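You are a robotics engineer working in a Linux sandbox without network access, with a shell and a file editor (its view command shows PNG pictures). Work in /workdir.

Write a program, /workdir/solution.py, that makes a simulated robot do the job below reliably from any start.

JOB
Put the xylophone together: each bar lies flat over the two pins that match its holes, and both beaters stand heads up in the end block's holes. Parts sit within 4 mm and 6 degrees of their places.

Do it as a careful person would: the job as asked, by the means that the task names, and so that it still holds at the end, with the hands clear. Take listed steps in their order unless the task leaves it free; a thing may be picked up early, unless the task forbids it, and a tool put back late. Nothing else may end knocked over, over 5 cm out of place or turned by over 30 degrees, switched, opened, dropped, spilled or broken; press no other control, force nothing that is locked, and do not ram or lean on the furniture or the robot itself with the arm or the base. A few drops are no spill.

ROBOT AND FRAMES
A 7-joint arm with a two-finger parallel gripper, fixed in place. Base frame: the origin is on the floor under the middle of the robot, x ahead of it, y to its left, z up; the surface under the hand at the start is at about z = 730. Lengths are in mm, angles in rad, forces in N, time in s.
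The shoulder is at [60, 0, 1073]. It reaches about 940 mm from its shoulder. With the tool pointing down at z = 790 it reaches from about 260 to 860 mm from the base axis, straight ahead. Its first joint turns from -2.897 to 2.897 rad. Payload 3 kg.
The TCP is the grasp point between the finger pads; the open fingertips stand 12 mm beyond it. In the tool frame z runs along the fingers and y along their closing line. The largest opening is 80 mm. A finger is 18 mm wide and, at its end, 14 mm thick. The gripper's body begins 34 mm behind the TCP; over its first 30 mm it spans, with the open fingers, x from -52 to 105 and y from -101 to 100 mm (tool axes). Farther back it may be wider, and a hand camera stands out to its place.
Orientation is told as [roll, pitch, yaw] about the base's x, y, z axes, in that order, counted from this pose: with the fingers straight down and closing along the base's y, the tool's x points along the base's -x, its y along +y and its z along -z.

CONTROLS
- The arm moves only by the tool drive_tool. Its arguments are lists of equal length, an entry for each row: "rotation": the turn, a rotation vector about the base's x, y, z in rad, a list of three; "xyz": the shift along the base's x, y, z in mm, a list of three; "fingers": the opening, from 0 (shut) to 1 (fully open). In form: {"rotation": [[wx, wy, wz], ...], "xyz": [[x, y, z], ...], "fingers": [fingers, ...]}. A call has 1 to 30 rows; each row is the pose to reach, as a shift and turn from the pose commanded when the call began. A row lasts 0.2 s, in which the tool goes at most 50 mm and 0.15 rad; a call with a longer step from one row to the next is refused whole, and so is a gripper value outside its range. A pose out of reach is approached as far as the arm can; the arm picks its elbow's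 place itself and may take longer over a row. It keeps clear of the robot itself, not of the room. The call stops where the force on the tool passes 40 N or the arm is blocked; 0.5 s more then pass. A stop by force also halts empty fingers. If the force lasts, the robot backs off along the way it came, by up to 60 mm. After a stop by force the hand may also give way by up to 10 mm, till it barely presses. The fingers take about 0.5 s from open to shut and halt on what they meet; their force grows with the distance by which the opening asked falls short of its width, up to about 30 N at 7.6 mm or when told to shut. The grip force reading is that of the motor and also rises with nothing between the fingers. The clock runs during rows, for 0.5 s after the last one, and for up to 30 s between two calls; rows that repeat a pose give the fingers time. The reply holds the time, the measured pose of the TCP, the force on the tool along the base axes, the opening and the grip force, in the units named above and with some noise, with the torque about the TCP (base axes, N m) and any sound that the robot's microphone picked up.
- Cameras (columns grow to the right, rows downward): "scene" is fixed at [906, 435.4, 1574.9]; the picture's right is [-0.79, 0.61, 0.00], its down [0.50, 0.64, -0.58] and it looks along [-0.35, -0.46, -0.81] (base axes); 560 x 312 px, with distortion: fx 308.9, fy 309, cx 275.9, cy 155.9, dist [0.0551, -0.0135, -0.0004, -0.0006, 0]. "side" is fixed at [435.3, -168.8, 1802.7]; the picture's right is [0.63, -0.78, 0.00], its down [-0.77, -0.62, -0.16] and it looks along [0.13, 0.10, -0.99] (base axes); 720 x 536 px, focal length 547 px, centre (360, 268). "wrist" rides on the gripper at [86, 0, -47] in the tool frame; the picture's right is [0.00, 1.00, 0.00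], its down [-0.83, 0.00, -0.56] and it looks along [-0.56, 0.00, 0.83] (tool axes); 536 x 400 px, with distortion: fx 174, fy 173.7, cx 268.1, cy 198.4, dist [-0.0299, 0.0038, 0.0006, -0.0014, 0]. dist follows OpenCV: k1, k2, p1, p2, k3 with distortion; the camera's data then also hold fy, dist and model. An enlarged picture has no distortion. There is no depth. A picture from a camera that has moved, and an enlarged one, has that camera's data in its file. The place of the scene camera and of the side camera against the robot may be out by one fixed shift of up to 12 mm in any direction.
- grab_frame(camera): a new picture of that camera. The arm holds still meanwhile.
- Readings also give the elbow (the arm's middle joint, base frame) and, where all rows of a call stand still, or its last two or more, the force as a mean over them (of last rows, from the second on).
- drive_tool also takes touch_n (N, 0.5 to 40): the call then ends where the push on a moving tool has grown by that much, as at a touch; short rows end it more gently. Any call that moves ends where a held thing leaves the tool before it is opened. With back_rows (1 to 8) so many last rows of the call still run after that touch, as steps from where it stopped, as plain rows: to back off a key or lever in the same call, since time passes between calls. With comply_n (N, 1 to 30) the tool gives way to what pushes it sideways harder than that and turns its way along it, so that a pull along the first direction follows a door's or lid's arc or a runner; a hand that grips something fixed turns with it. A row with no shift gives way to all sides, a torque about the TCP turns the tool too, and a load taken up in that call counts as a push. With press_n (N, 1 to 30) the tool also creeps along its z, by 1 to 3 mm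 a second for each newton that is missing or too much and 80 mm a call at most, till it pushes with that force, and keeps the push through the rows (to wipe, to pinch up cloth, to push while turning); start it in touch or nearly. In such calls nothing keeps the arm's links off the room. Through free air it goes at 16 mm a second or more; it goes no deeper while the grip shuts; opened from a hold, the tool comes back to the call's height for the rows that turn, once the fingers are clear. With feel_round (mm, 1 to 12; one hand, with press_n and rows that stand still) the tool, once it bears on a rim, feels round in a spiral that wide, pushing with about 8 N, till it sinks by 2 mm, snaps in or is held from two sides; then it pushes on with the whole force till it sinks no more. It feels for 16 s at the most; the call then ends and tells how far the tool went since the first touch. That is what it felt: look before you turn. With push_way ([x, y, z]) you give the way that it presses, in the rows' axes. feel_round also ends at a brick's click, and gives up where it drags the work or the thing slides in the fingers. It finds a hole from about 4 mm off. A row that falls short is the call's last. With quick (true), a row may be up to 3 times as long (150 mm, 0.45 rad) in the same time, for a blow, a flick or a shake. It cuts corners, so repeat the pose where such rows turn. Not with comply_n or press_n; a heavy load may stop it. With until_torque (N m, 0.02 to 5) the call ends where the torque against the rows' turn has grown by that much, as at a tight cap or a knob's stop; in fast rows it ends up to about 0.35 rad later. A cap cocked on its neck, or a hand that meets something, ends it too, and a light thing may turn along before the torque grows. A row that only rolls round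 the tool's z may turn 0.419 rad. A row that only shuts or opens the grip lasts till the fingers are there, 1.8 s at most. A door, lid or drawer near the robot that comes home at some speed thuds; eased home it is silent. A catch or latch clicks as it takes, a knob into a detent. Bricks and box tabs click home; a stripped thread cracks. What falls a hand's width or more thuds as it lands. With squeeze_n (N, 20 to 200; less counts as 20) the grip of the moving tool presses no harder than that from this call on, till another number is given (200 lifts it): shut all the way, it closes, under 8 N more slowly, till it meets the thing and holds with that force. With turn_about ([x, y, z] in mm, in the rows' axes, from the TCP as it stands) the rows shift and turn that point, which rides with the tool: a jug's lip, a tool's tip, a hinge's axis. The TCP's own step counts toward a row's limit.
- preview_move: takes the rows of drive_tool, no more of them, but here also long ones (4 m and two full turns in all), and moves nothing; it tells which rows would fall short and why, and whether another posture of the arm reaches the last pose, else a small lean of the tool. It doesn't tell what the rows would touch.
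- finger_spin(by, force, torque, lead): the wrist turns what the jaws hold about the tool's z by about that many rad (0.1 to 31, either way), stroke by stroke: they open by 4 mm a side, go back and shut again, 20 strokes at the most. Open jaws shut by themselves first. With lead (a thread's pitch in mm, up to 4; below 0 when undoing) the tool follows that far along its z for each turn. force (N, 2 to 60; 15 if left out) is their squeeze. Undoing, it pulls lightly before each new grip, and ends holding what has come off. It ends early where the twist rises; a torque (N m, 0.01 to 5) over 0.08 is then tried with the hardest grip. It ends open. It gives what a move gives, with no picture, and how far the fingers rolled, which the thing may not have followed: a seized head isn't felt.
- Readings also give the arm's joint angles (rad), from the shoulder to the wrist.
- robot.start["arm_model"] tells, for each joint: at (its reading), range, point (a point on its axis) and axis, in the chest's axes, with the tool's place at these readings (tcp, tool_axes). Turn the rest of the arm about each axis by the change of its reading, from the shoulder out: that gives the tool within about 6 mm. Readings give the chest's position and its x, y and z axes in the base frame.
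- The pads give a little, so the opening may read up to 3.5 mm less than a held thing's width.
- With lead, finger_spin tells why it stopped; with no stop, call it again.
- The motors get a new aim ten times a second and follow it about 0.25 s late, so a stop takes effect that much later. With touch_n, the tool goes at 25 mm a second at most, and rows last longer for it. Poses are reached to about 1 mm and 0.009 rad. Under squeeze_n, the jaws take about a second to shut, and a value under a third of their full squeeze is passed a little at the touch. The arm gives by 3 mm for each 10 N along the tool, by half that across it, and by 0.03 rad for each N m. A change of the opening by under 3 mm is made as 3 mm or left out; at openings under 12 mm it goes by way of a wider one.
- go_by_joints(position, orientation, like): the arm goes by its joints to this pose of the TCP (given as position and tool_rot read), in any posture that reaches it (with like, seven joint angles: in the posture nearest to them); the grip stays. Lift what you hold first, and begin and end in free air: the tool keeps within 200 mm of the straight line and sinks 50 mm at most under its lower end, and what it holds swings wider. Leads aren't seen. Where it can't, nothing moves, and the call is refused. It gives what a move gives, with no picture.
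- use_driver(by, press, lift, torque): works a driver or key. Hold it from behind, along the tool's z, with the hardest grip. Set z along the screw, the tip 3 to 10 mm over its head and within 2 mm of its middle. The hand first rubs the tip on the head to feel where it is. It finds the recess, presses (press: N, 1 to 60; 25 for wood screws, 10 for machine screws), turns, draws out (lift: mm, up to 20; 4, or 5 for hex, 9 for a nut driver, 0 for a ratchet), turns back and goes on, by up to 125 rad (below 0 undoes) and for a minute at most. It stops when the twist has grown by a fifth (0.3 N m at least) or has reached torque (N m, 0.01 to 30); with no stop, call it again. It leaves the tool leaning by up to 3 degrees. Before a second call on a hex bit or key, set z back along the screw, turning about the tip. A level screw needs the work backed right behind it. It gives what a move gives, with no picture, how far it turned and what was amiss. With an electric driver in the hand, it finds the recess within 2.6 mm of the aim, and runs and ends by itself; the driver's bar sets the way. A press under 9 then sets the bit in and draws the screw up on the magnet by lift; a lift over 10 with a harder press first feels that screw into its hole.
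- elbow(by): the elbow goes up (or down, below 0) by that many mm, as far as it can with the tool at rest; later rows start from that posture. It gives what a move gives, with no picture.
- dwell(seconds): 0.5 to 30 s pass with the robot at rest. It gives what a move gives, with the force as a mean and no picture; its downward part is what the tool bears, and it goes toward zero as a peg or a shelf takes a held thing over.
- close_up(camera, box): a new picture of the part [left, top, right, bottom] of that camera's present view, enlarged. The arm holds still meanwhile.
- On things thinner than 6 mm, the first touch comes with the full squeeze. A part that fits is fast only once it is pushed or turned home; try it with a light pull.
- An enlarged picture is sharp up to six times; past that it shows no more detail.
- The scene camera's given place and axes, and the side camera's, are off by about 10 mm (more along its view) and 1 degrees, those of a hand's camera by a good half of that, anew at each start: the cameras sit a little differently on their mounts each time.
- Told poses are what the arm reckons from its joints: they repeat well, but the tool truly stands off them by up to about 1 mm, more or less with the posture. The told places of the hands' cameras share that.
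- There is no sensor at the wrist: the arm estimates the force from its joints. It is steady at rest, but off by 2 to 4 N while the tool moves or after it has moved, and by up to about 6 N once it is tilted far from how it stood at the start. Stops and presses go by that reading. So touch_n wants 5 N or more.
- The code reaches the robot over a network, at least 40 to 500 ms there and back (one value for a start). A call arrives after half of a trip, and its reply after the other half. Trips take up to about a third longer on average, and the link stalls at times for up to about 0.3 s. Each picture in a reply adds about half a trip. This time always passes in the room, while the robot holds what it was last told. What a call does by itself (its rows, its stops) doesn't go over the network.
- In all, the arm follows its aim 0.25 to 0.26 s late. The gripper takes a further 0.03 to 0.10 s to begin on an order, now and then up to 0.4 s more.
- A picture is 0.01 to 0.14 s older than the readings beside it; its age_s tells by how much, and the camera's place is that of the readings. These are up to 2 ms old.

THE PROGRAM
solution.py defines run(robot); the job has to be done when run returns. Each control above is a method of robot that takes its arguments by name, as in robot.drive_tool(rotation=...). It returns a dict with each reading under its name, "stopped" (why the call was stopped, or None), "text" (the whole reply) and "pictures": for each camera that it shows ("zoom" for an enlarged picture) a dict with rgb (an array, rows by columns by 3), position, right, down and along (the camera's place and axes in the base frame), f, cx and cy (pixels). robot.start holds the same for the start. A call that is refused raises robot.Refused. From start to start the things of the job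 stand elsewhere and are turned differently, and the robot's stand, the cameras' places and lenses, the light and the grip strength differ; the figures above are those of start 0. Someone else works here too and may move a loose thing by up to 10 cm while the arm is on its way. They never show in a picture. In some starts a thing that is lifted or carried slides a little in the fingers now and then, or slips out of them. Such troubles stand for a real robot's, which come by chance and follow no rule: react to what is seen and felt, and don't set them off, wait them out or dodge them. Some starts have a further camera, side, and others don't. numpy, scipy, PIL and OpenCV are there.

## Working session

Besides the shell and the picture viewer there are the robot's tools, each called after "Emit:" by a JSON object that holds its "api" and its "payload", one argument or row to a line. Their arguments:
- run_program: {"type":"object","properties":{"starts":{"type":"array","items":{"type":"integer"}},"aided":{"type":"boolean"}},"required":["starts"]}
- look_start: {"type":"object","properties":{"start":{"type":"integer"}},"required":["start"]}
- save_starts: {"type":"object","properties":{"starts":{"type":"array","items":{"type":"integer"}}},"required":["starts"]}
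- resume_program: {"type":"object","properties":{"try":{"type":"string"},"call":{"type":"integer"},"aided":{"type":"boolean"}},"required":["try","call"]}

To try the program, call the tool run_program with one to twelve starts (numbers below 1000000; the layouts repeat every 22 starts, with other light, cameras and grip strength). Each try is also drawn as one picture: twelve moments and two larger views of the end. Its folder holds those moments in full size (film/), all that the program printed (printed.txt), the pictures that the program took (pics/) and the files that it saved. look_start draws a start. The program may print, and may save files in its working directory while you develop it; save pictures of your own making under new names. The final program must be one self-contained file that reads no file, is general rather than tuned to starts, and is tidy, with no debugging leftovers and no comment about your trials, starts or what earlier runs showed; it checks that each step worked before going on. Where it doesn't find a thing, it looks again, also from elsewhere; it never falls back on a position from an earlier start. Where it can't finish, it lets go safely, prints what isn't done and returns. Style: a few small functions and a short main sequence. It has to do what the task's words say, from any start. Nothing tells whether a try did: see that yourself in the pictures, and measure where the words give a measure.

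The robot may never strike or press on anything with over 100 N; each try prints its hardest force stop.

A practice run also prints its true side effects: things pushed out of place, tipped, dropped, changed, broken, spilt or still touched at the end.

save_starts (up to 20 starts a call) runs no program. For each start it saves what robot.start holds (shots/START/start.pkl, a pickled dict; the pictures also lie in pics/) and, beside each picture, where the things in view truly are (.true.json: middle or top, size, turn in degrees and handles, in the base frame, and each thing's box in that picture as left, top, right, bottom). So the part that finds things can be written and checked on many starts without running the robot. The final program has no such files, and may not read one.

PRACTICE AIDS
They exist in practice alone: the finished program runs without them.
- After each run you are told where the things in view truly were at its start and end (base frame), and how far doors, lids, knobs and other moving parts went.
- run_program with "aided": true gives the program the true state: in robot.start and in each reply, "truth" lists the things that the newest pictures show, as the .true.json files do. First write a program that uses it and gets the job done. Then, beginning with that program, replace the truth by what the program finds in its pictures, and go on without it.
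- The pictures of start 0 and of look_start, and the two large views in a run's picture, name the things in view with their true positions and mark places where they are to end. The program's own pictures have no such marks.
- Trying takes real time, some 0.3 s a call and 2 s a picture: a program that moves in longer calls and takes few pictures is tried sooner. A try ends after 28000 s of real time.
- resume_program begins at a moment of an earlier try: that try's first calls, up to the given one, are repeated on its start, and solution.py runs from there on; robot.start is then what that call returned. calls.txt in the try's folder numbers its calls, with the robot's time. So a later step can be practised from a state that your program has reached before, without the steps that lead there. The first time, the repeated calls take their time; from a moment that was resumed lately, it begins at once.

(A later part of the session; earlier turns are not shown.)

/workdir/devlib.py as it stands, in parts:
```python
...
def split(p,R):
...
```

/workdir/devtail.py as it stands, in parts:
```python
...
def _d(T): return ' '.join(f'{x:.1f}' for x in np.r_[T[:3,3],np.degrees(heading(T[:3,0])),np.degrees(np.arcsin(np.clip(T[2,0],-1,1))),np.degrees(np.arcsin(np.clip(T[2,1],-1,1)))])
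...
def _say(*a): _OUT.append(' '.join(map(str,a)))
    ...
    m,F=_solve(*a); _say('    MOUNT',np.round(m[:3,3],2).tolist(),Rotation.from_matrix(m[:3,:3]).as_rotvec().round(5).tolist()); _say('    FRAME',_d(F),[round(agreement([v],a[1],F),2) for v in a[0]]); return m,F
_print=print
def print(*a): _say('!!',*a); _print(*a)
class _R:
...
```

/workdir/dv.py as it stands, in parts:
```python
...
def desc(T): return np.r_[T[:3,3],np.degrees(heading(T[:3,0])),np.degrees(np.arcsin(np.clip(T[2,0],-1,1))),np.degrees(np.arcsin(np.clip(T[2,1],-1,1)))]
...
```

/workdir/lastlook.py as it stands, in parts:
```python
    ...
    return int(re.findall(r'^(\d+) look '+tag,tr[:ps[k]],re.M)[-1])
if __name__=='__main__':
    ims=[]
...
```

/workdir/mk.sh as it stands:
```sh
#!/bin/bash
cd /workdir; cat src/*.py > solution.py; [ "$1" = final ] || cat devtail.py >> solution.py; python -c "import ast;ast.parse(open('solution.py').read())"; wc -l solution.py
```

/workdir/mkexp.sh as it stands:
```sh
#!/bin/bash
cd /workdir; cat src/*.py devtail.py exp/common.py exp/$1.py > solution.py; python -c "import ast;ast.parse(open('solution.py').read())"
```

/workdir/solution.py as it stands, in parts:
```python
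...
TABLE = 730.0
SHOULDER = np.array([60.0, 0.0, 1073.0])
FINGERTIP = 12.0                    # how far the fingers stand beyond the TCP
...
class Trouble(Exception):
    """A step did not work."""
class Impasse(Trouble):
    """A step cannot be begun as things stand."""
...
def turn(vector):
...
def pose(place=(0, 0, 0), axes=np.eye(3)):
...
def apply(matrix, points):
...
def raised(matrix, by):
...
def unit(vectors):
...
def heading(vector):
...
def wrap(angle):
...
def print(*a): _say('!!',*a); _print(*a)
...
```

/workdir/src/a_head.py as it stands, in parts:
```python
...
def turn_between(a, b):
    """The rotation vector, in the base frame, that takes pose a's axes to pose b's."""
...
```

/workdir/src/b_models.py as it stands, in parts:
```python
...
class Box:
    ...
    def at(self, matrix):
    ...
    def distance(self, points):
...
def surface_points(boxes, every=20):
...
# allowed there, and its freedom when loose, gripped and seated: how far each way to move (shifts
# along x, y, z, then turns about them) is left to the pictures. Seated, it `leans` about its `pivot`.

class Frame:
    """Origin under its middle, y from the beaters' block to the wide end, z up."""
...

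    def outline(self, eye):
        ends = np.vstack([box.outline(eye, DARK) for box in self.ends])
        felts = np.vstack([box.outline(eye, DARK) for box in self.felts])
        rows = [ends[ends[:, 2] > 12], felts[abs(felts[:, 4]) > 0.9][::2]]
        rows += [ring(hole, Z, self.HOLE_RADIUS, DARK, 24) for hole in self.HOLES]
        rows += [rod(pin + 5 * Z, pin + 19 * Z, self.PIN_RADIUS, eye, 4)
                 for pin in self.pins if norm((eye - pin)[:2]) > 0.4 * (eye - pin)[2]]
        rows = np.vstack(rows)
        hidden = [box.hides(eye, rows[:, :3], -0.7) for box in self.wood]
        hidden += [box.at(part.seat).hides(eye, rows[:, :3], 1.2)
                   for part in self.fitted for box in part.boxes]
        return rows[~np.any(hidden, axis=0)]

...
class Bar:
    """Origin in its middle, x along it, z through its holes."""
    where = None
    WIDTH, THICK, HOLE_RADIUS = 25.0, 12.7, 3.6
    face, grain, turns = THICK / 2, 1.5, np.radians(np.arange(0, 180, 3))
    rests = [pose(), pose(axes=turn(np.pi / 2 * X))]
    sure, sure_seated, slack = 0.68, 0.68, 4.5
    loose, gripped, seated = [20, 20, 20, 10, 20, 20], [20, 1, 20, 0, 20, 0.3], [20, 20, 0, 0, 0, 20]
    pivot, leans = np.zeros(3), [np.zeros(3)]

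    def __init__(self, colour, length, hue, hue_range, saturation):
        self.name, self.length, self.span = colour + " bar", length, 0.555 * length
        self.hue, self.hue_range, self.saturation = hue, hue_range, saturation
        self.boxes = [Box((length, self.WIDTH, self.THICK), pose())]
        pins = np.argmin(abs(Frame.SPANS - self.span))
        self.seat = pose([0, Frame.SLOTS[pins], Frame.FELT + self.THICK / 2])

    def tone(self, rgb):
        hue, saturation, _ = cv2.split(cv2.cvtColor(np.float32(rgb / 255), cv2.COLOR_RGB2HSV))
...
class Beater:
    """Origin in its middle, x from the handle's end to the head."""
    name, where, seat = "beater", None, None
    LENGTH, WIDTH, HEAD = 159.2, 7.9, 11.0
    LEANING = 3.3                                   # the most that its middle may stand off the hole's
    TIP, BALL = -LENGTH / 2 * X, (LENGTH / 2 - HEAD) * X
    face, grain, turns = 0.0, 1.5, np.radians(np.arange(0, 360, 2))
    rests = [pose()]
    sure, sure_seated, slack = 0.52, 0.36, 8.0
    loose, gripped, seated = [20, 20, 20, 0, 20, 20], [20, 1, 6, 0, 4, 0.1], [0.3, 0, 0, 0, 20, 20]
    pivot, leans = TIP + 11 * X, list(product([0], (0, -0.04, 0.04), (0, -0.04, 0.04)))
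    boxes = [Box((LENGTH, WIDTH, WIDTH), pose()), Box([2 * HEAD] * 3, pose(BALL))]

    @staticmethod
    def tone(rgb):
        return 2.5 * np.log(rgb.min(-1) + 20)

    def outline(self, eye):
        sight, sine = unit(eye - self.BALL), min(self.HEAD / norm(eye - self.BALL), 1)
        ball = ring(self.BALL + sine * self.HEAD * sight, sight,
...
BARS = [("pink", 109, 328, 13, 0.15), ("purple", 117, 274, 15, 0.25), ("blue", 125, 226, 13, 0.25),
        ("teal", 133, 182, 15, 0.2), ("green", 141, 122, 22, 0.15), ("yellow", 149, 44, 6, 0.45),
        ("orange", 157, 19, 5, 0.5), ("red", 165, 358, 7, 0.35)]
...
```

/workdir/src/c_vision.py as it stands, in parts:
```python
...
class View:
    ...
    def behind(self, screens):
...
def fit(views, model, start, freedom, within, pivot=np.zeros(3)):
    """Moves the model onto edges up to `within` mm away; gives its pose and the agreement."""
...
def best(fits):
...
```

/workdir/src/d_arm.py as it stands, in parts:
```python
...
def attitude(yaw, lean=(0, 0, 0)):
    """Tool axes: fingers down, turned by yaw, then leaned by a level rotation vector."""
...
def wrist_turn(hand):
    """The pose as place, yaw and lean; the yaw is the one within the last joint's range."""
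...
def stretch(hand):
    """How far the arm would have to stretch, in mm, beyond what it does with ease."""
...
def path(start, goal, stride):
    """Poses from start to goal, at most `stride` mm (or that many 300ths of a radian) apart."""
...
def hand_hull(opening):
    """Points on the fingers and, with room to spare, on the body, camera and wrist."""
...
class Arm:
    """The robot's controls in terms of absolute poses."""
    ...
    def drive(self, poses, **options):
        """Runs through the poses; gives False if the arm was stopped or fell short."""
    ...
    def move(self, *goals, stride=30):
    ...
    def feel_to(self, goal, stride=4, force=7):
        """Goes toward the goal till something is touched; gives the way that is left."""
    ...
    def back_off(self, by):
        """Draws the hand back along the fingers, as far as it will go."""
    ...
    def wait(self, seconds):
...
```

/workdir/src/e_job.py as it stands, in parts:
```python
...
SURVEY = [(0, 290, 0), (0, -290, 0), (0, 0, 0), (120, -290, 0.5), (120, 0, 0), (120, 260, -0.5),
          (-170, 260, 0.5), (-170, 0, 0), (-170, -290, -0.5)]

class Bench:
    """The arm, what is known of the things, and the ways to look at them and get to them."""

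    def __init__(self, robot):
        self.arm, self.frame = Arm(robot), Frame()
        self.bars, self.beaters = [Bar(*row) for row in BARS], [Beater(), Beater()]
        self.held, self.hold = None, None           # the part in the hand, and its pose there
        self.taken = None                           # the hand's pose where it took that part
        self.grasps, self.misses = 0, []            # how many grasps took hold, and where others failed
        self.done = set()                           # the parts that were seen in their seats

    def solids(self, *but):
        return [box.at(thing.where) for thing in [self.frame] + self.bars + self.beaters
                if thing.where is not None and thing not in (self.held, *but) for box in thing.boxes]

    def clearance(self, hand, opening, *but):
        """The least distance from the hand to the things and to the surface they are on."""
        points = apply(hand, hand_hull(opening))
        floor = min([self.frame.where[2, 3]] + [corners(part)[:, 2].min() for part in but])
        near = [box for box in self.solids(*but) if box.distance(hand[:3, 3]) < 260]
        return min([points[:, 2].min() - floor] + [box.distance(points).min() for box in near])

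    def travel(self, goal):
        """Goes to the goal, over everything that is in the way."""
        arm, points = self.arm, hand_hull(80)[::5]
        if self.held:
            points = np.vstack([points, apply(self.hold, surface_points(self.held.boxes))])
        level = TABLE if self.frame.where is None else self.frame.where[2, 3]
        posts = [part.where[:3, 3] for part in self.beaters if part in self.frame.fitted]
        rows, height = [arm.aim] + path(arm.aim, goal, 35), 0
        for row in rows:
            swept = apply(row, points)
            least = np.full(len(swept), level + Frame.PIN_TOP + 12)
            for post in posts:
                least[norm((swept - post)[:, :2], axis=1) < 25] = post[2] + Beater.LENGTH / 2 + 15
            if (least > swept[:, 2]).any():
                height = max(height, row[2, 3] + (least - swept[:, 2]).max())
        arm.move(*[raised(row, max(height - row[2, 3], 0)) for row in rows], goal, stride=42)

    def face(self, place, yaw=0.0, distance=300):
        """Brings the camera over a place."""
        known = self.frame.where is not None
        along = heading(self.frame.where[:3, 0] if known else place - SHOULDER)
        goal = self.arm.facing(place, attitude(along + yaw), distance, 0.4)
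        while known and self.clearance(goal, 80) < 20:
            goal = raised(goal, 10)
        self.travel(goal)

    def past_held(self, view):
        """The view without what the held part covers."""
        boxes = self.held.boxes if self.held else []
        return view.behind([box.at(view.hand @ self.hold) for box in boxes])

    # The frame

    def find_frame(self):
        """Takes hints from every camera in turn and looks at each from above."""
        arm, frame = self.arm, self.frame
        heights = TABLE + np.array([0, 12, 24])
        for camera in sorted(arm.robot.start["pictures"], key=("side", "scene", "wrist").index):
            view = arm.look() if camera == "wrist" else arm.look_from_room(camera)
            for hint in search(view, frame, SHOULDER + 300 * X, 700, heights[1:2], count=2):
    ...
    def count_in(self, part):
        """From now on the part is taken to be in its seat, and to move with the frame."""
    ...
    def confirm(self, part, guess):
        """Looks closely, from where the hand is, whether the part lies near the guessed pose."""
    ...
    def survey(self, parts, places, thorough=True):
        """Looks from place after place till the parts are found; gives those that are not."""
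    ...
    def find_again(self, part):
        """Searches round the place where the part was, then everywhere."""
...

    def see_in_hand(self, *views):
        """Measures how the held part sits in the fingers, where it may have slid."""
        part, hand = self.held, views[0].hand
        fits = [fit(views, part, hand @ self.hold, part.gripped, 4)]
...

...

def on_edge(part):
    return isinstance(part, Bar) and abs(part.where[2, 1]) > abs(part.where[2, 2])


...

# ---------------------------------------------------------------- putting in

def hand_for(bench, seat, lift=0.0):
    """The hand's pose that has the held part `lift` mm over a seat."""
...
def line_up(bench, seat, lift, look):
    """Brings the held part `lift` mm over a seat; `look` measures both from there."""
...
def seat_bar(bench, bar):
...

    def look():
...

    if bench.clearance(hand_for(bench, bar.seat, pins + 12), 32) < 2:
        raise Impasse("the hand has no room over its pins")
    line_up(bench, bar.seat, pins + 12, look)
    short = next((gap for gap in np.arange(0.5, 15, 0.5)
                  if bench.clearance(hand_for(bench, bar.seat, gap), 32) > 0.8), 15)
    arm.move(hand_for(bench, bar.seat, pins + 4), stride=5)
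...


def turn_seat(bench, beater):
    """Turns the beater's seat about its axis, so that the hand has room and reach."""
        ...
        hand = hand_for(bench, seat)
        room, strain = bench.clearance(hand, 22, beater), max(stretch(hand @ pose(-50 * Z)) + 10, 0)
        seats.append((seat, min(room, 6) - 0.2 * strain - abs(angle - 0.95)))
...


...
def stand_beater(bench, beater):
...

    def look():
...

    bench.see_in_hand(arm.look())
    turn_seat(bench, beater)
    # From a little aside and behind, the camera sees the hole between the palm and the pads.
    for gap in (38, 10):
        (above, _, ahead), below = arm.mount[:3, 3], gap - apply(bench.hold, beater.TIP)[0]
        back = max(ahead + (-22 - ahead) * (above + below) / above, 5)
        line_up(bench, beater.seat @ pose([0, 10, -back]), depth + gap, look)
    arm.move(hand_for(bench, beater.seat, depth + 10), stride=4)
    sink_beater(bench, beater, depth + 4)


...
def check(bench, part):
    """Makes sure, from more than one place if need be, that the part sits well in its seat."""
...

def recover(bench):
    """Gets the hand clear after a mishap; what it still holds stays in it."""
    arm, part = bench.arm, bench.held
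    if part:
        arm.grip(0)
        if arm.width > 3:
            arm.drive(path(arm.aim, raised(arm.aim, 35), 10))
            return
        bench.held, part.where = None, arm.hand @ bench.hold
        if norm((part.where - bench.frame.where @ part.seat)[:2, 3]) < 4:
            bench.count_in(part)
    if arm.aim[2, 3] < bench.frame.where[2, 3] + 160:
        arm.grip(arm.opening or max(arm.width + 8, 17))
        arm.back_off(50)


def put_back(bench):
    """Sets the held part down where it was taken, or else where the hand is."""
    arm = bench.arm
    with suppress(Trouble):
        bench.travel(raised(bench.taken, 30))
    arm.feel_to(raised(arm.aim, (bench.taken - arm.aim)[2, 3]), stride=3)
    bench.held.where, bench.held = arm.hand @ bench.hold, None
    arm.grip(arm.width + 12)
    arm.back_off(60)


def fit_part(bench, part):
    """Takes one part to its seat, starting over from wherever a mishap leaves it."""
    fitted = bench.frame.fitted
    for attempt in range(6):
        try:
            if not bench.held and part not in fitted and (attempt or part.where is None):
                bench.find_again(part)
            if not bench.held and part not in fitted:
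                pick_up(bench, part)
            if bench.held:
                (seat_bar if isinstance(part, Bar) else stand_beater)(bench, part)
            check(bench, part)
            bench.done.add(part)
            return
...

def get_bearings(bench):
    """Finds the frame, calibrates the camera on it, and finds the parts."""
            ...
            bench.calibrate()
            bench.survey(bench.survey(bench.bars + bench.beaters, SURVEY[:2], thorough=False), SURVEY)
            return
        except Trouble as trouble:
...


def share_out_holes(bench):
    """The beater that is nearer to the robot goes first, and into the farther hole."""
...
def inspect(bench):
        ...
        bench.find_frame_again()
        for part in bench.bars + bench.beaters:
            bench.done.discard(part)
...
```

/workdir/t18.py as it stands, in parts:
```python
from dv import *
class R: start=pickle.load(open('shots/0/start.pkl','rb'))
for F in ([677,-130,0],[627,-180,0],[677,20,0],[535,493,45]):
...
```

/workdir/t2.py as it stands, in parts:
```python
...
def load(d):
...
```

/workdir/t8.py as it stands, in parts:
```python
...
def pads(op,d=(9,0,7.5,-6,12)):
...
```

View /workdir/m.png

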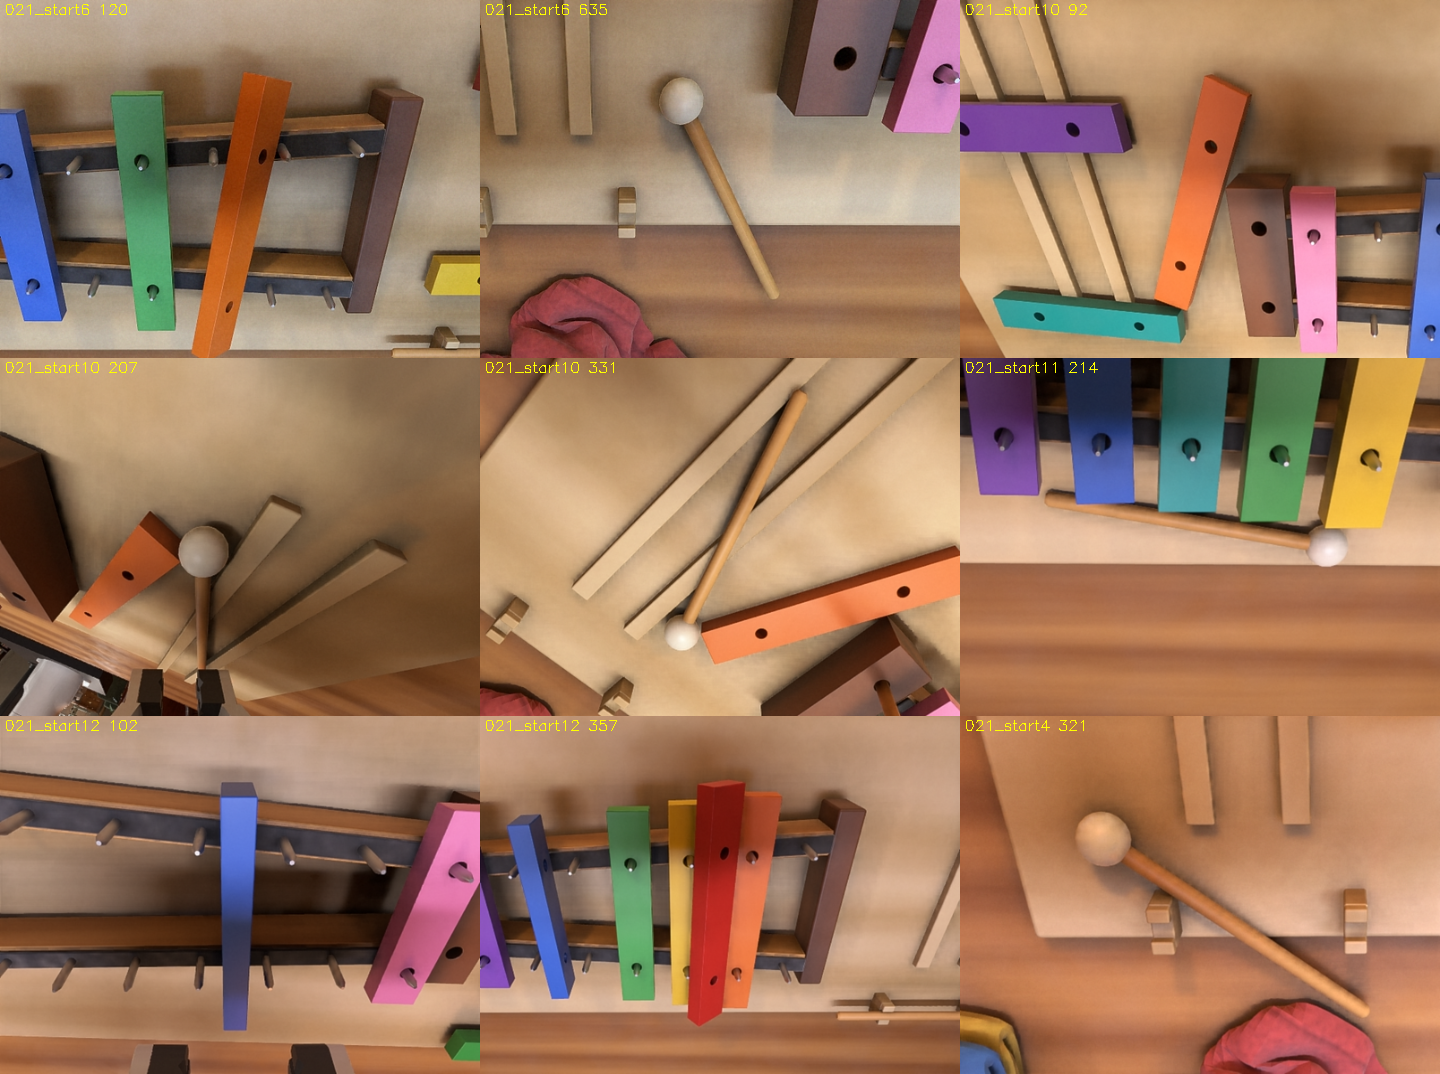

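```bash
cd /workdir; mkdir -p bak/src_021 && cp src/*.py bak/src_021/; cat > ed1.py <<'E'
import re
def sub(f, a, b, n=1):
    s=open(f).read(); assert s.count(a)>=1, (f,a); assert n!=1 or s.count(a)==1,(f,a,s.count(a)); open(f,'w').write(s.replace(a,b))
def between(f, a, b, new):
    s=open(f).read(); i=s.index(a); j=s.index(b,i) if b else len(s); open(f,'w').write(s[:i]+new+s[j:])
E
cat > ed2.py <<'E'
from ed1 import *
M,V,A,J='src/b_models.py','src/c_vision.py','src/d_arm.py','src/e_job.py'
sub(M,'''    pivot, leans = np.zeros(3), [np.zeros(3)]
''','''    pivot, leans = np.zeros(3), [np.zeros(3)]
    grip, widths = 0.0, (10, 29)
''')
sub(M,'''    def outline(self, eye):
        top = np.sign''','''    def section(self, axes):
        """Its width between fingers with those axes, and how high both of its sides rise."""
        corners = np.array(list(product([0], (-1, 1), (-1, 1)))) * self.boxes[0].half
        _, across, down = (corners @ self.where[:3, :3].T @ axes).T
        return np.ptp(across), -max(down[across < 0].min(), down[across > 0].min())

    def outline(self, eye):
        top = np.sign''')
sub(M,'''    boxes = [Box((LENGTH, WIDTH, WIDTH), pose()),''','''    grip, widths = 14.4, (5, 9)
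    boxes = [Box((LENGTH, WIDTH, WIDTH), pose()),''')
sub(M,'''    def outline(self, eye):
        sight, sine''','''    def section(self, axes):
        return self.WIDTH, 0.0

    def outline(self, eye):
        sight, sine''')
sub(M,'''# along x, y, z, then turns about them) is left to the pictures. Seated, it `leans` about its `pivot`.
''','''# along x, y, z, then turns about them) is left to the pictures. Seated, it `leans` about its `pivot`.
# It is best taken at x = `grip`, and holds the fingers apart by something between its `widths`.
''')

between(J,'class Bench:','    def travel(','''class Bench:
    """The arm, what is known of the things, and the ways to look at them and get to them."""

    def __init__(self, robot):
        self.arm, self.frame = Arm(robot), Frame()
        self.bars, self.beaters = [Bar(*row) for row in BARS], [Beater(), Beater()]
        self.parts = self.bars + self.beaters
        self.racks = []                             # where the bars lay at first
        self.held, self.hold = None, None           # the part in the hand, and its pose there
        self.grasps, self.misses = 0, []            # how many grasps took hold, and where others failed
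        self.strays = set()                         # the parts that have had a mishap
        self.done = set()                           # the parts that were seen in their seats

    def solids(self, *but):
        return [box.at(thing.where) for thing in [self.frame] + self.parts
                if thing.where is not None and thing not in (self.held, *but) for box in thing.boxes]

    def gaps(self, hand, opening, *but):
        """The distances from the hand to the surface that the things are on, and to each of them."""
        points = apply(hand, hand_hull(round(opening)))
        yield points[:, 2].min() - min([self.frame.where[2, 3]] + [corners(part)[:, 2].min() for part in but])
        for box in sorted(self.solids(*but), key=lambda box: norm((box.where - hand)[:3, 3])):
            yield box.distance(points).min()

    def has_room(self, hand, opening, least, *but):
        return all(gap > least for gap in self.gaps(hand, opening, *but))

    def space(self, part, where):
        """How far the other things are from the part's long axis if it lies at that pose."""
        axis = apply(where, np.outer(np.linspace(-1, 1, 41), part.boxes[0].half * X))
        return min(box.distance(axis).min() for box in self.solids(part))

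''')
sub(J,"while known and self.clearance(goal, 80) < 20:","while known and not self.has_room(goal, 80, 20):")
between(J,'    def past_held(','    # The frame','''    def past_parts(self, view):
        """The view without what the held part and the loose ones cover."""
        held = [box.at(view.hand @ self.hold) for box in self.held.boxes] if self.held else []
        return view.behind(held + self.solids(self.frame, *self.frame.fitted))

''')
sub(J,'past_held','past_parts',0)
sub(J,'''    def see_in_hand(self''','''    def look_round(self, part):
        """Measures a part from several sides, as one view leaves its height and slant unsure."""
        views = []
        for yaw in (-1.3, 0, 1.3):
            self.face(part.where[:3, 3], yaw, 190)
            around = apply(part.where, 1.3 * surface_points(part.boxes, 400))
            views.append(self.arm.look(around).behind(self.solids(part)))
        starts = [raised(part.where, z) @ pose(axes=turn(slant * Y))
                  for z, slant in product(range(-24, 25, 8), (-0.2, 0, 0.2))]
        where, score = best(fit(views, part, start, part.loose, 10) for start in starts)
        if score < part.sure - 0.1:
            raise Trouble("its views disagree")
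        part.where = where

    def see_in_hand(self''')

between(J,'def on_edge(part)','# ---------------------------------------------------------------- putting in','''def either_way(*values):
    return sorted({sign * value for value in values for sign in (-1, 1)})


# The grasps to choose from: ways round, shifts from the grip point, the hand's pitches and rolls,
# how deep the fingertips bite and the room between them. First come those that fit a part for
# its seat, then any that will get it back on a rack.
ROUGH = ((1, -1), either_way(0, 14, 28, 42, 56, 70), either_way(0, 0.25, 0.5, 0.75),
         either_way(0, 0.12, 0.24, 0.36))
GRASPS = {Bar: [((1, -1), either_way(0, 14, 28, 42), np.arange(-6, 7) * 0.06, [], [9], (18, 8)),
                (*ROUGH, (9, 6, 3.5), (14, 6))],
          Beater: [([1], either_way(0, 8, 16), [0], np.arange(-11, 12) * 0.04, (11, 9, 7), [9]),
                   (*ROUGH, (9, 6, 3), (12, 6))]}


def grasps(part, ways, shifts, pitches, rolls, bites, rooms):
    """Ways to take a part across its long axis, as (cost, the hand's pose, the opening)."""
    along = part.where[:3, 0]
    across = unit(np.cross(along, Z))
    for way in ways:
        upright = np.c_[way * along, way * across, np.cross(along, across)]
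        face = upright.T @ part.where[:3, 1]
        square = wrap(4 * heading(face[1:])) / 4 if isinstance(part, Bar) else 0
        for roll, pitch in product({square, *rolls}, pitches):
            axes = upright @ turn(roll * X)
            width, shoulder = part.section(axes)
            for shift, bite, room in product(shifts, bites, rooms):
                if abs(part.grip + shift) < part.boxes[0].half[0] - 4:
                    tips = apply(part.where, (part.grip + shift) * X) + (bite - shoulder) * axes[:, 2]
                    cost = 60 * (abs(pitch) + abs(roll - square)) + abs(shift) - 3 * bite - room
                    yield cost, pose(tips, axes @ turn(pitch * Y)) @ pose(-FINGERTIP * Z), width + room


def awkwardness(bench, hand):
    """It grows as the joints near their limits and the camera sticks out from the bench."""
    twist = wrist_turn(hand)[3] - heading(hand[:3, 3] - SHOULDER) - np.pi / 4
    return (50 * max(abs(twist) - 2.5, 0) + 5 * max(stretch(hand) + 2, 0)
            + 0.03 * norm(apply(inv(bench.frame.where) @ hand, 100 * X))
            + 25 * sum(norm(hand[:3, 3] - miss) < 9 for miss in bench.misses))


def choose(bench, options, *but):
    """Of some (cost, the hand's pose, the opening), the best that is in reach and has room."""
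    options = [option for option in options if stretch(option[1]) < 5]
    for _, hand, opening in sorted(options, key=lambda option: option[0] + awkwardness(bench, option[1])):
        if bench.has_room(hand, opening, 0.8, *but):
            return hand, opening
    return None


def plan_grasp(bench, part):
    """Gives the hand's pose and sets the opening. A part that has no room is drawn clear instead."""
    for choices in GRASPS[type(part)]:
        chosen = choose(bench, grasps(part, *choices), part)
        if chosen:
            grasp, bench.arm.opening = chosen
            return grasp
    draw_clear(bench, part)
    raise Trouble("it lay too near to something")


def draw_clear(bench, part):
    """Presses the shut fingers on the part and slides it away from the frame."""
    arm, middle = bench.arm, part.where[:3, 3]
    least = min(bench.space(part, part.where), part.WIDTH / 2) - 2
    ways = [turn(angle * Z) @ part.where[:3, 0] * [80, 80, 0] for angle in np.arange(16) * np.pi / 8]
    ways = [way for way in ways
            if all(bench.space(part, pose(way * share) @ part.where) > least for share in (0.1, 0.4, 0.7, 1))]
    presses = []
    for way, shift, yaw, lean in product(ways, either_way(0, 20, 40), range(4), (0, 0.2, 0.4)):
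        away = (part.where - bench.frame.where)[:3, 3]
        axes = attitude(heading(part.where[:3, 0]) + yaw * np.pi / 2, lean * unit(np.cross(Z, away)))
        top = apply(part.where, (part.grip + shift) * X) + (part.THICK / 2 + 10 * lean) * Z
        hand = pose(top, axes) @ pose(-FINGERTIP * Z)
        open_air = min(box.at(bench.frame.where).distance(middle + way) for box in bench.frame.wood)
        if stretch(pose(way) @ hand) < 0 and bench.has_room(pose(way) @ hand, 0, 0.8, part):
            presses.append((60 * lean + abs(shift) / 2 - open_air, hand, way))
    presses = [press for press in sorted(presses, key=lambda press: press[0] + awkwardness(bench, press[1]))
               if stretch(press[1]) < 0 and bench.has_room(press[1], 0, 0.8, part)]
    if not presses:
        raise Impasse("there is no room to take it")
    _, hand, way = presses[0]
    arm.opening = 0
    bench.travel(raised(hand, 20))
    arm.feel_to(raised(hand, -6), stride=2, force=5)
    arm.drive(path(arm.aim, pose(way) @ arm.aim, 4), press_n=7, push_way=[0, 0, -1])
    arm.aim = arm.hand
    arm.move(raised(arm.aim, 40), stride=10)


def hover_over(bench, part):
    """Goes over the part till it is seen from there to lie as planned; gives the grasp."""
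    grasp = plan_grasp(bench, part)
    for _ in range(3):
        bench.travel(raised(grasp, 65))
        if not bench.confirm(part, part.where):
            raise Trouble("it is not where it was")
        planned, grasp = grasp, plan_grasp(bench, part)
        if norm((grasp - planned)[:3], axis=0) @ [60, 60, 0, 1] < 25:
            return grasp
    bench.travel(raised(grasp, 65))
    return grasp


def take_hold(bench, part, grasp):
    """Shuts the fingers on the part, once the hand has got to the grasp."""
    arm = bench.arm
    reached = arm.feel_to(grasp) < 4
    if reached:
        arm.grip(0)
    if not (reached and part.widths[0] < arm.width < part.widths[1]):
        bench.misses.append(grasp[:3, 3])
        raise Trouble("the fingers do not get hold of it")
    # The fingers square the part up. A bar's x is counted away from the camera.
    hold = inv(grasp) @ part.where
    along = unit(hold[:3, 0] * [1, 0, 1]) * (-np.sign(hold[0, 0]) if isinstance(part, Bar) else 1)
    bench.held, bench.hold = part, pose(hold[:3, 3] * [1, 0, 1], np.c_[along, Y, np.cross(along, Y)])
    if isinstance(part, Bar):
        roll = wrap(2 * heading(hold[:3, 1] @ bench.hold[:3, 1:3])) / 2
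        if arm.width < part.THICK + 2:
            roll = np.copysign(np.pi / 2, roll)
        bench.hold = bench.hold @ pose(axes=turn(roll * (abs(roll) > 0.1) * X))
    bench.frame.fitted.discard(part)
    bench.grasps += 1


def pick_up(bench, part):
    arm = bench.arm
    if part in bench.strays:
        bench.look_round(part)
        grasp = plan_grasp(bench, part)
        bench.travel(raised(grasp, 65))
    else:
        grasp = hover_over(bench, part)
    arm.move(grasp @ pose(-24 * Z))
    take_hold(bench, part, grasp)
    arm.move(raised(grasp, 50), stride=12)


def put_back(bench):
    """Lowers the held part onto a free place on the racks, as flat as the hand can hold it."""
    arm, part, hold = bench.arm, bench.held, bench.hold
    grip, pitch = apply(hold, part.grip * X), np.arctan(hold[2, 0] / hold[0, 0])
    options = []
    for rack, yaw, roll, lift in product(bench.racks, (0, np.pi), either_way(0, 0.33, 0.65), range(4, 50, 2)):
        axes = attitude(heading(rack[:3, 0]) + yaw) @ turn(roll * X) @ turn(pitch * Y)
        hand = pose(rack[:3, 3] + (lift - Bar.THICK / 2) * Z - axes @ grip, axes)
        flat = abs((hand @ hold)[2, 2])
        if flat > 0.58 and bench.space(part, hand @ hold) > 25:
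            options.append((lift - 100 * flat + 0.2 * norm(rack[:3, 3] - SHOULDER), hand, arm.width + 14))
    chosen = choose(bench, options)
    if not chosen:
        raise Trouble("there is no place for it")
    bench.travel(raised(chosen[0], 25))
    arm.feel_to(chosen[0], stride=2, force=5)


''')
sub(J,'''    if bench.clearance(hand_for(bench, bar.seat, pins + 12), 32) < 2:
        raise Impasse("the hand has no room over its pins")
''','''    if bench.hold[1, 1] < 0.999 or abs(bench.hold[2, 0]) > 0.4 or abs(arm.width - bar.WIDTH + 1) > 2:
        raise Trouble("it is held askew")
    if bench.space(bar, raised(bench.frame.where @ bar.seat, pins + 12)) < bar.THICK / 2:
        raise Impasse("something lies over its pins")
    if not bench.has_room(hand_for(bench, bar.seat, pins + 12), 32, 2):
        raise Trouble("the hand has no room over its pins")
''')
sub(J,"if bench.clearance(hand_for(bench, bar.seat, gap), 32) > 0.8), 15)","if bench.has_room(hand_for(bench, bar.seat, gap), 32, 0.8)), 15)")
sub(J,"room, strain = bench.clearance(hand, 22, beater), max","room, strain = min(bench.gaps(hand, 22, beater)), max")
between(J,'''    bench.see_in_hand(arm.look())
    turn_seat(bench, beater)
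    # From''','''        line_up(bench, beater.seat @''','''    bench.see_in_hand(arm.look())
    tip = apply(bench.hold, beater.TIP)
    if bench.hold[0, 0] < 0.99 or not -118 < tip[0] < -68 or bench.hold[2, 3] > 8:
        raise Trouble("it is held askew")
    turn_seat(bench, beater)
    # From a little aside and behind, the camera sees the hole between the palm and the pads.
    for gap in (38, 10):
        (above, _, ahead), below = arm.mount[:3, 3], gap - tip[0]
        back = max(ahead + (-22 - ahead) * (above + below) / above - tip[2], 5)
''')
between(J,'def recover(bench)','def get_bearings','''def recover(bench):
    """Gets the hand empty and clear after a mishap."""
    arm, part = bench.arm, bench.held
    if part:
        arm.grip(0)
        if arm.width > 3:
            try:
                arm.drive(path(arm.aim, raised(arm.aim, 35), 10))
                put_back(bench)
            except Trouble:
                if arm.width > 3:
                    arm.feel_to(raised(arm.aim, TABLE - arm.aim[2, 3]))
        bench.held, part.where = None, arm.hand @ bench.hold
        if norm((part.where - bench.frame.where @ part.seat)[:2, 3]) < 4:
            bench.count_in(part)
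    if arm.aim[2, 3] < bench.frame.where[2, 3] + 160:
        arm.grip(arm.opening or arm.width + 14)
        arm.back_off(50)
    arm.wait(2)


def fit_part(bench, part):
    """Takes one part to its seat, starting over from wherever a mishap leaves it."""
    fitted = bench.frame.fitted
    for _ in range(7):
        try:
            if part not in fitted and (part in bench.strays or part.where is None):
                bench.find_again(part)
            if part not in fitted:
                pick_up(bench, part)
                (seat_bar if isinstance(part, Bar) else stand_beater)(bench, part)
            check(bench, part)
            bench.done.add(part)
            return
        except Trouble as trouble:
            print(f"{part.name}: {trouble}")
            bench.strays.add(part)
            recover(bench)
            if isinstance(trouble, Impasse):
                return


''')
sub(J,'''            bench.survey(bench.survey(bench.bars + bench.beaters, SURVEY[:2], thorough=False), SURVEY)
''','''            bench.survey(bench.survey(bench.parts, SURVEY[:2], thorough=False), SURVEY)
            bench.racks = [bar.where for bar in bench.bars if bar.where is not None]
''')
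sub(J,'for part in bench.bars + bench.beaters','for part in bench.parts',0)
sub(M,"    LENGTH, WIDTH, HEAD = 159.2, 7.9, 11.0","    LENGTH, WIDTH, THICK, HEAD = 159.2, 7.9, 7.9, 11.0")
E
python ed2.py && ./mk.sh final && python -m pyflakes solution.py 2>&1 | head; grep -n clearance src/*.py
```

```text
1323 solution.py
python3.13: No module named pyflakes
```

```bash
cd /workdir; cat > t20.py <<'E'
from dv import *
class R: start=pickle.load(open('shots/0/start.pkl','rb'))
class Stop(Exception): pass
def bench(F,nfit):
    b=Bench(R); b.frame.where=pose([F[0],F[1],741.5],turn(np.radians(F[2])*Z))
    order=b.bars[::2]+b.bars[1::2]
    spots=[(x,y) for x in (-145,-80,-15,50) for y in (-295,295)]
    for p,(x,y) in zip(order,spots): p.where=b.frame.where@pose([x,y,13.6],turn(np.pi/2*Z))
    b.racks=[p.where for p in b.bars]
    for p in order[:nfit]: b.count_in(p)
    for p,s in zip(b.beaters,(1,-1)): p.where=b.frame.where@pose([116,s*285,20],turn(s*np.pi/2*Z))
    share_out_holes(b)
    def travel(g): raise Stop(g)
    b.travel=travel
    return b,order
def plan(b,p):
    t=time.time()
    for tier,ch in enumerate(GRASPS[type(p)]):
        c=choose(b,grasps(p,*ch),p)
        if c: return tier,c,time.time()-t
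    try: draw_clear(b,p)
    except Stop as e: return 2,(raised(e.args[0],-20),0),time.time()-t
    except Impasse: return 3,None,time.time()-t
if __name__=='__main__':
  for F in ([677,-130,0],[535,493,45]):
    b,order=bench(F,0)
    for p in order+b.beaters:
        tier,(h,o),t=plan(b,p); print(p.name,tier,'hold',desc(inv(h)@p.where),'roll',np.degrees(np.arcsin(h[2,1])).round(),o,round(t,2))
    p=order[0]
    for roll in (0,.3,.8,1.57,-.8):
      for pitch,sh in ((0,0),(.5,40)):
        b.held=p; b.hold=pose([sh,0,9],turn(pitch*Y)@np.diag([-1.,1,-1])@turn(roll*X)); b.arm.state=dict(b.arm.state,gripper_width=20)
        t=time.time()
        try: put_back(b)
        except Stop as e: h=raised(e.args[0],-25); print('  back',roll,pitch,desc(inv(b.frame.where)@h@b.hold),round(time.time()-t,2))
E
python t20.py
```

```text
pink bar 0 hold [0.   0.   9.35 0.   0.   0.  ] roll 0.0 43.0 0.04
blue bar 0 hold [  0.     0.     9.35 180.     0.     0.  ] roll 0.0 43.0 0.04
green bar 0 hold [0.   0.   9.35 0.   0.   0.  ] roll 0.0 43.0 0.04
orange bar 0 hold [  0.     0.     9.35 180.     0.     0.  ] roll 0.0 43.0 0.04
purple bar 0 hold [0.   0.   9.35 0.   0.   0.  ] roll 0.0 43.0 0.04
teal bar 0 hold [  0.     0.     9.35 180.     0.     0.  ] roll 0.0 43.0 0.04
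yellow bar 0 hold [-0.16  0.    9.35  0.   -3.44  0.  ] roll 0.0 43.0 0.03
red bar 0 hold [  0.     0.     9.35 180.     0.     0.  ] roll 0.0 43.0 0.04
beater 0 hold [-14.4   0.    1.    0.    0.    0. ] roll 0.0 16.9 0.03
beater 0 hold [-6.4  -0.    1.    0.    0.   22.92] roll -23.0 16.9 0.02
  back 0 0 [-145.   -295.     11.25  -90.      0.      0.  ] 0.95
  back 0 0.5 [-145.   -295.     11.25  -90.      0.      0.  ] 0.95
  back 0.3 0 [-145.   -295.     15.25  -90.      0.     -1.72] 0.95
  back 0.3 0.5 [-145.   -295.     11.25  -90.      0.     -1.72] 0.94
  back 0.8 0 [-145.    295.     45.25   90.      0.      8.59] 0.59
  back 0.8 0.5 [-145.   -295.     11.25  -90.      0.     26.93] 0.59
  back 1.57 0 [-145.    295.     45.25   90.      0.     52.8 ] 0.42
  back 1.57 0.5 [-145.    295.     45.25   90.      0.     52.71] 0.42
  back -0.8 0 [-145.    295.     45.25   90.      0.     -8.59] 0.6
  back -0.8 0.5 [-145.   -295.     11.25  -90.      0.    -26.93] 0.59
pink bar 0 hold [ 0.    0.    9.35 -0.    0.    0.  ] roll 0.0 43.0 0.04
blue bar 0 hold [  0.     0.     9.35 180.     0.     0.  ] roll 0.0 43.0 0.04
green bar 0 hold [ 0.    0.    9.35 -0.    0.    0.  ] roll 0.0 43.0 0.04
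orange bar 0 hold [  0.     0.     9.35 180.     0.     0.  ] roll 0.0 43.0 0.04
purple bar 0 hold [-0.   -0.    9.35 -0.    0.    0.  ] roll 0.0 43.0 0.04
teal bar 0 hold [  0.     0.     9.35 180.     0.     0.  ] roll 0.0 43.0 0.04
yellow bar 0 hold [ 0.   -0.    9.35 -0.    0.    0.  ] roll 0.0 43.0 0.03
red bar 0 hold [ -0.32   0.     9.37 180.     6.88  -0.  ] roll 0.0 43.0 0.03
beater 0 hold [-14.4    0.     1.     0.     0.    22.92] roll -23.0 16.9 0.02
beater 0 hold [ -6.4    0.     5.    -0.    -0.   -25.21] roll 25.0 16.9 0.02
  back 0 0 [-145.   -295.     11.25  -90.      0.      0.  ] 0.96
  back 0 0.5 [-145.   -295.     11.25  -90.      0.      0.  ] 0.96
  back 0.3 0 [-145.   -295.     15.25  -90.      0.     -1.72] 0.96
  back 0.3 0.5 [-145.   -295.     11.25  -90.      0.     -1.72] 0.96
  back 0.8 0 [-145.   -295.     15.25  -90.      0.     26.93] 0.58
  back 0.8 0.5 [-145.   -295.     11.25  -90.      0.     26.93] 0.58
  back 1.57 0 [-145.   -295.     33.25  -90.      0.     52.8 ] 0.41
  back 1.57 0.5 [-145.   -295.     37.25  -90.      0.     52.8 ] 0.42
  back -0.8 0 [-145.   -295.     15.25  -90.      0.    -26.93] 0.59
  back -0.8 0.5 [-145.   -295.     11.25  -90.      0.    -26.93] 0.59
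```

```bash
cd /workdir; cat > ed3.py <<'E'
from ed1 import *
M,V,A,J='src/b_models.py','src/c_vision.py','src/d_arm.py','src/e_job.py'
sub(J,'''    options = []
    for rack, yaw, roll, lift in product(bench.racks, (0''','''    options, free = [], [rack for rack in bench.racks if bench.space(part, rack) > 25]
    for rack, yaw, roll, lift in product(free, (0''')
sub(J,"if flat > 0.58 and bench.space(part, hand @ hold) > 25:","if flat > 0.58:")
sub(J,"[([1], either_way(0, 8, 16), [0]","[([1], range(-24, 17, 8), [0]")
E
python ed3.py; cat > t21.py <<'E'
from t20 import *
import types
old={}; exec(''.join(open(f).read() for f in sorted(glob.glob('bak/src_021/*.py'))),old)
for F in ([677,-180,0],[677,-130,0],[677,20,0],[627,-180,0],[535,493,45]):
    b,order=bench(F,8)
    ob=old['Bench'](R); ob.frame.where=b.frame.where
    for p,q in zip(b.beaters,ob.beaters): q.where=p.where
    for p,q in zip(b.beaters,ob.beaters):
        tier,(h,o),t=plan(b,p); h0=old['plan_grasp'](ob,q); print(F,tier,desc(inv(h)@p.where),round(stretch(h)),'| old',desc(inv(h0)@p.where),round(stretch(h0)))
rng=np.random.default_rng(1)
for kind in ('bar','beater'):
  res=[]
  for i in range(60):
    F=[[677,-130,0],[535,493,45],[627,20,0]][i%3]; n=int(rng.integers(0,8)) if kind=='bar' else 8
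    b,order=bench(F,n); p=order[n] if kind=='bar' else b.beaters[0]
    while True:
        if kind=='bar': L=pose([rng.uniform(-120,80),rng.choice([-1,1])*rng.uniform(150,230),6.35],turn(rng.uniform(-np.pi,np.pi)*Z))
        else: L=pose([rng.uniform(40,150),rng.uniform(-250,250),7.8],turn(rng.uniform(-np.pi,np.pi)*Z)@turn(-.047*Y))
        p.where=b.frame.where@L
        if b.space(p,p.where)>(12.5 if kind=='bar' else 8): break
    tier,c,t=plan(b,p); res.append(tier)
    if tier>=2: print(kind,F,n,p.name,desc(L)[[0,1,3]],'space',round(b.space(p,p.where)),tier,round(t,1))
  print(kind,np.bincount(res))
E
time python t21.py
```

```text
[677, -180, 0] 0 [-14.4   0.    1.    0.    0.    0. ] -48 | old [-14.4   0.    1.    0.    0.    0. ] -48Traceback (most recent call last):
  File "/workdir/t21.py", line 9, in <module>
    tier,(h,o),t=plan(b,p); h0=old['plan_grasp'](ob,q); print(F,tier,desc(inv(h)@p.where),round(stretch(h)),'| old',desc(inv(h0)@p.where),round(stretch(h0)))
                               ~~~~~~~~~~~~~~~~~^^^^^^
  File "<string>", line 939, in plan_grasp
Impasse: there is no room to take it

real	0m0.615s
user	0m0.799s
sys	0m0.020s
```

```bash
cd /workdir; ls shots | wc -l; python - <<'E'
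import json,glob
S={}
for d in sorted(glob.glob('shots/*'),key=lambda s:int(s.split('/')[1])):
    T={}
    for f in glob.glob(d+'/**/*.true.json',recursive=True):
        j=json.load(open(f)); j=j if isinstance(j,list) else j.get('things',j)
        for t in j:
            if 'frame' in t['name']: T=(tuple(round(x) for x in t['centre'][:2]),round(t['yaw']))
    S.setdefault(str(T),[]).append(d[6:])
for k,v in S.items(): print(k,v)
E
```

```text
22
((677, -80), -90) ['0']
((627, -30), -90) ['1']
((677, 20), -90) ['2', '10', '12']
((677, -30), -90) ['3', '13', '17', '20']
{} ['4', '6', '7', '11', '16', '18']
((677, -130), -90) ['5', '8']
((535, 493), -45) ['9']
((627, -80), -90) ['14', '15']
((627, 20), -90) ['19']
((627, -180), -90) ['21']
```

```bash
cd /workdir; sed -i 's/for F in (\[677,-180,0\],/for F in (/' t21.py; time python t21.py
```

```text
[677, -130, 0] 0 [-14.4   0.    1.    0.    0.    0. ] -39 | old [-14.4   0.    1.    0.    0.    0. ] -39
[677, -130, 0] 0 [-6.4  -0.    1.    0.    0.   22.92] -2 | old [-6.4  -0.    1.    0.    0.   22.92] -2
[677, 20, 0] 0 [-14.4   0.    1.    0.    0.    0. ] -7 | old [-14.4   0.    1.    0.    0.    0. ] -7
[677, 20, 0] 0 [-14.4    0.     1.     0.     0.    -4.58] -6 | old [-14.4    0.     1.     0.     0.    -4.58] -6
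[627, -180, 0] 0 [-14.4   0.    1.    0.    0.    0. ] -97 | old [-14.4   0.    1.    0.    0.    0. ] -97
[627, -180, 0] 0 [-14.4    0.     1.     0.     0.    20.63] -6 | old [-14.4   -0.     1.     0.     0.    20.63] -6
[535, 493, 45] 0 [-14.4    0.     1.     0.     0.    22.92] -2 | old [-14.4    0.     1.     0.     0.    22.92] -2
[535, 493, 45] 0 [ -6.4    0.     3.    -0.    -0.   -25.21] -1 | old [ -6.4    0.     4.    -0.    -0.   -25.21] -2
bar [677, -130, 0] 0 pink bar [   6.35 -199.31 -168.45] space 16 2 1.3
bar [535, 493, 45] 0 pink bar [  76.75 -179.27 -158.97] space 14 2 1.2
bar [50  8  2]
beater [677, -130, 0] 8 beater [ 99.34 -33.74 110.43] space 25 2 2.3
beater [535, 493, 45] 8 beater [105.72 203.95 -71.46] space 11 3 0.7
beater [627, 20, 0] 8 beater [  78.01   86.   -104.78] space 13 3 4.2
beater [535, 493, 45] 8 beater [ 97.79 -52.79  66.78] space 20 2 1.0
beater [677, -130, 0] 8 beater [ 44.87 188.18 172.77] space 11 2 7.8
beater [535, 493, 45] 8 beater [ 107.68 -144.05  111.51] space 34 2 1.0
beater [535, 493, 45] 8 beater [130.76  39.97 -60.91] space 39 3 0.6
beater [677, -130, 0] 8 beater [ 87.38 -27.56 -94.82] space 37 2 2.4
beater [535, 493, 45] 8 beater [140.8   38.42 115.81] space 40 3 0.6
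beater [535, 493, 45] 8 beater [ 133.01   88.42 -133.78] space 30 3 0.8
beater [535, 493, 45] 8 beater [ 110.05  118.1  -115.16] space 29 3 0.9
beater [535, 493, 45] 8 beater [122.76 172.   -60.76] space 12 3 0.6
beater [535, 493, 45] 8 beater [  87.93 -103.21   81.98] space 25 3 1.1
beater [535, 493, 45] 8 beater [ 144.84 -180.78  118.88] space 58 3 0.6
beater [535, 493, 45] 8 beater [ 134.01 -180.65   50.78] space 68 3 0.6
beater [535, 493, 45] 8 beater [116.6   51.38 112.59] space 29 3 0.8
beater [10 34  5 11]
real	0m56.626s
user	0m56.779s
sys	0m0.032s
```

```bash
cd /workdir; cat > ed4.py <<'E'
from ed1 import *
M,V,A,J='src/b_models.py','src/c_vision.py','src/d_arm.py','src/e_job.py'
sub(J,'''        raise Trouble("it is held askew")
    turn_seat(bench, beater)
''','''        raise Trouble("it is held askew")
    # It is carried low and level toward the end block, and raised upright only there.
    along = apply(inv(frame.where), arm.aim[:3, 3])[1]
    near = apply(frame.where, [0, np.clip(along, -260, 0), frame.PIN_TOP + 30])
    bench.travel(pose(near, attitude(heading(-arm.aim[:3, 0]))))
    turn_seat(bench, beater)
''')
E
python ed4.py; cat > exp/drop.py <<'E'

_drive=Arm.drive; _RNG=[None]; _PLAN={}; P_DROP=dict(bar=.45,beater=.85)
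def _drop_drive(self,poses,**o):
    f=sys._getframe(1); names=[]; bench=None
    while f:
        names.append(f.f_code.co_name); bench=bench or f.f_locals.get('bench'); f=f.f_back
    if _RNG[0] is None: _RNG[0]=np.random.default_rng(int(abs(self.robot.start['position'][0]*10))+SEED)
    rng=_RNG[0]
    if bench and bench.held and 'move' in names and 'recover' not in names:
        p=bench.held
        if p not in _PLAN: _PLAN[p]=rng.choice(['pick_up','travel','travel','travel']+['line_up']*isinstance(p,Beater)) if rng.random()<P_DROP['bar' if isinstance(p,Bar) else 'beater'] else None
        if _PLAN[p] in names:
            _PLAN[p]=None
            k=int(rng.integers(1,len(poses)+1)); first=max(k-4,0)
            if first: _drive(self,poses[:first])
            rows=poses[first:k+1]; n=len(rows)
            self.state=self.robot.drive_tool(xyz=[(r-self.aim)[:3,3].tolist() for r in rows],rotation=[turn_between(self.aim,r).tolist() for r in rows],fingers=[0.]*max(n-2,0)+[.45]*min(n,2))
            self.aim=self.hand; _drive(self,[self.aim]*3)
            self.state=dict(self.state,stopped=f'INJECTED drop at {self.hand[:3,3].round()}'); return False
    return _drive(self,poses,**o)
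Arm.drive=_drop_drive; SEED=1
E
python - <<'E'
s=open('/workdir/devtail.py').read()
s=s.replace("_print=print\n","""_lr=Bench.look_round
def _look_round(s,p):
    a=_d(p.where); _lr(s,p); _say('    ROUND',p.name,a,'->',_d(p.where))
Bench.look_round=_look_round
_th=take_hold
def take_hold(b,p,g):
    _say('    GRASP',_d(inv(g)@p.where),'lean',np.round(g[:3,2],2).tolist(),'open',round(b.arm.opening)); _th(b,p,g); _say('    HOLD',_d(b.hold))
_print=print
""")
open('/workdir/devtail.py','w').write(s)
E
./mkexp.sh drop
```

```text
(no output)
```

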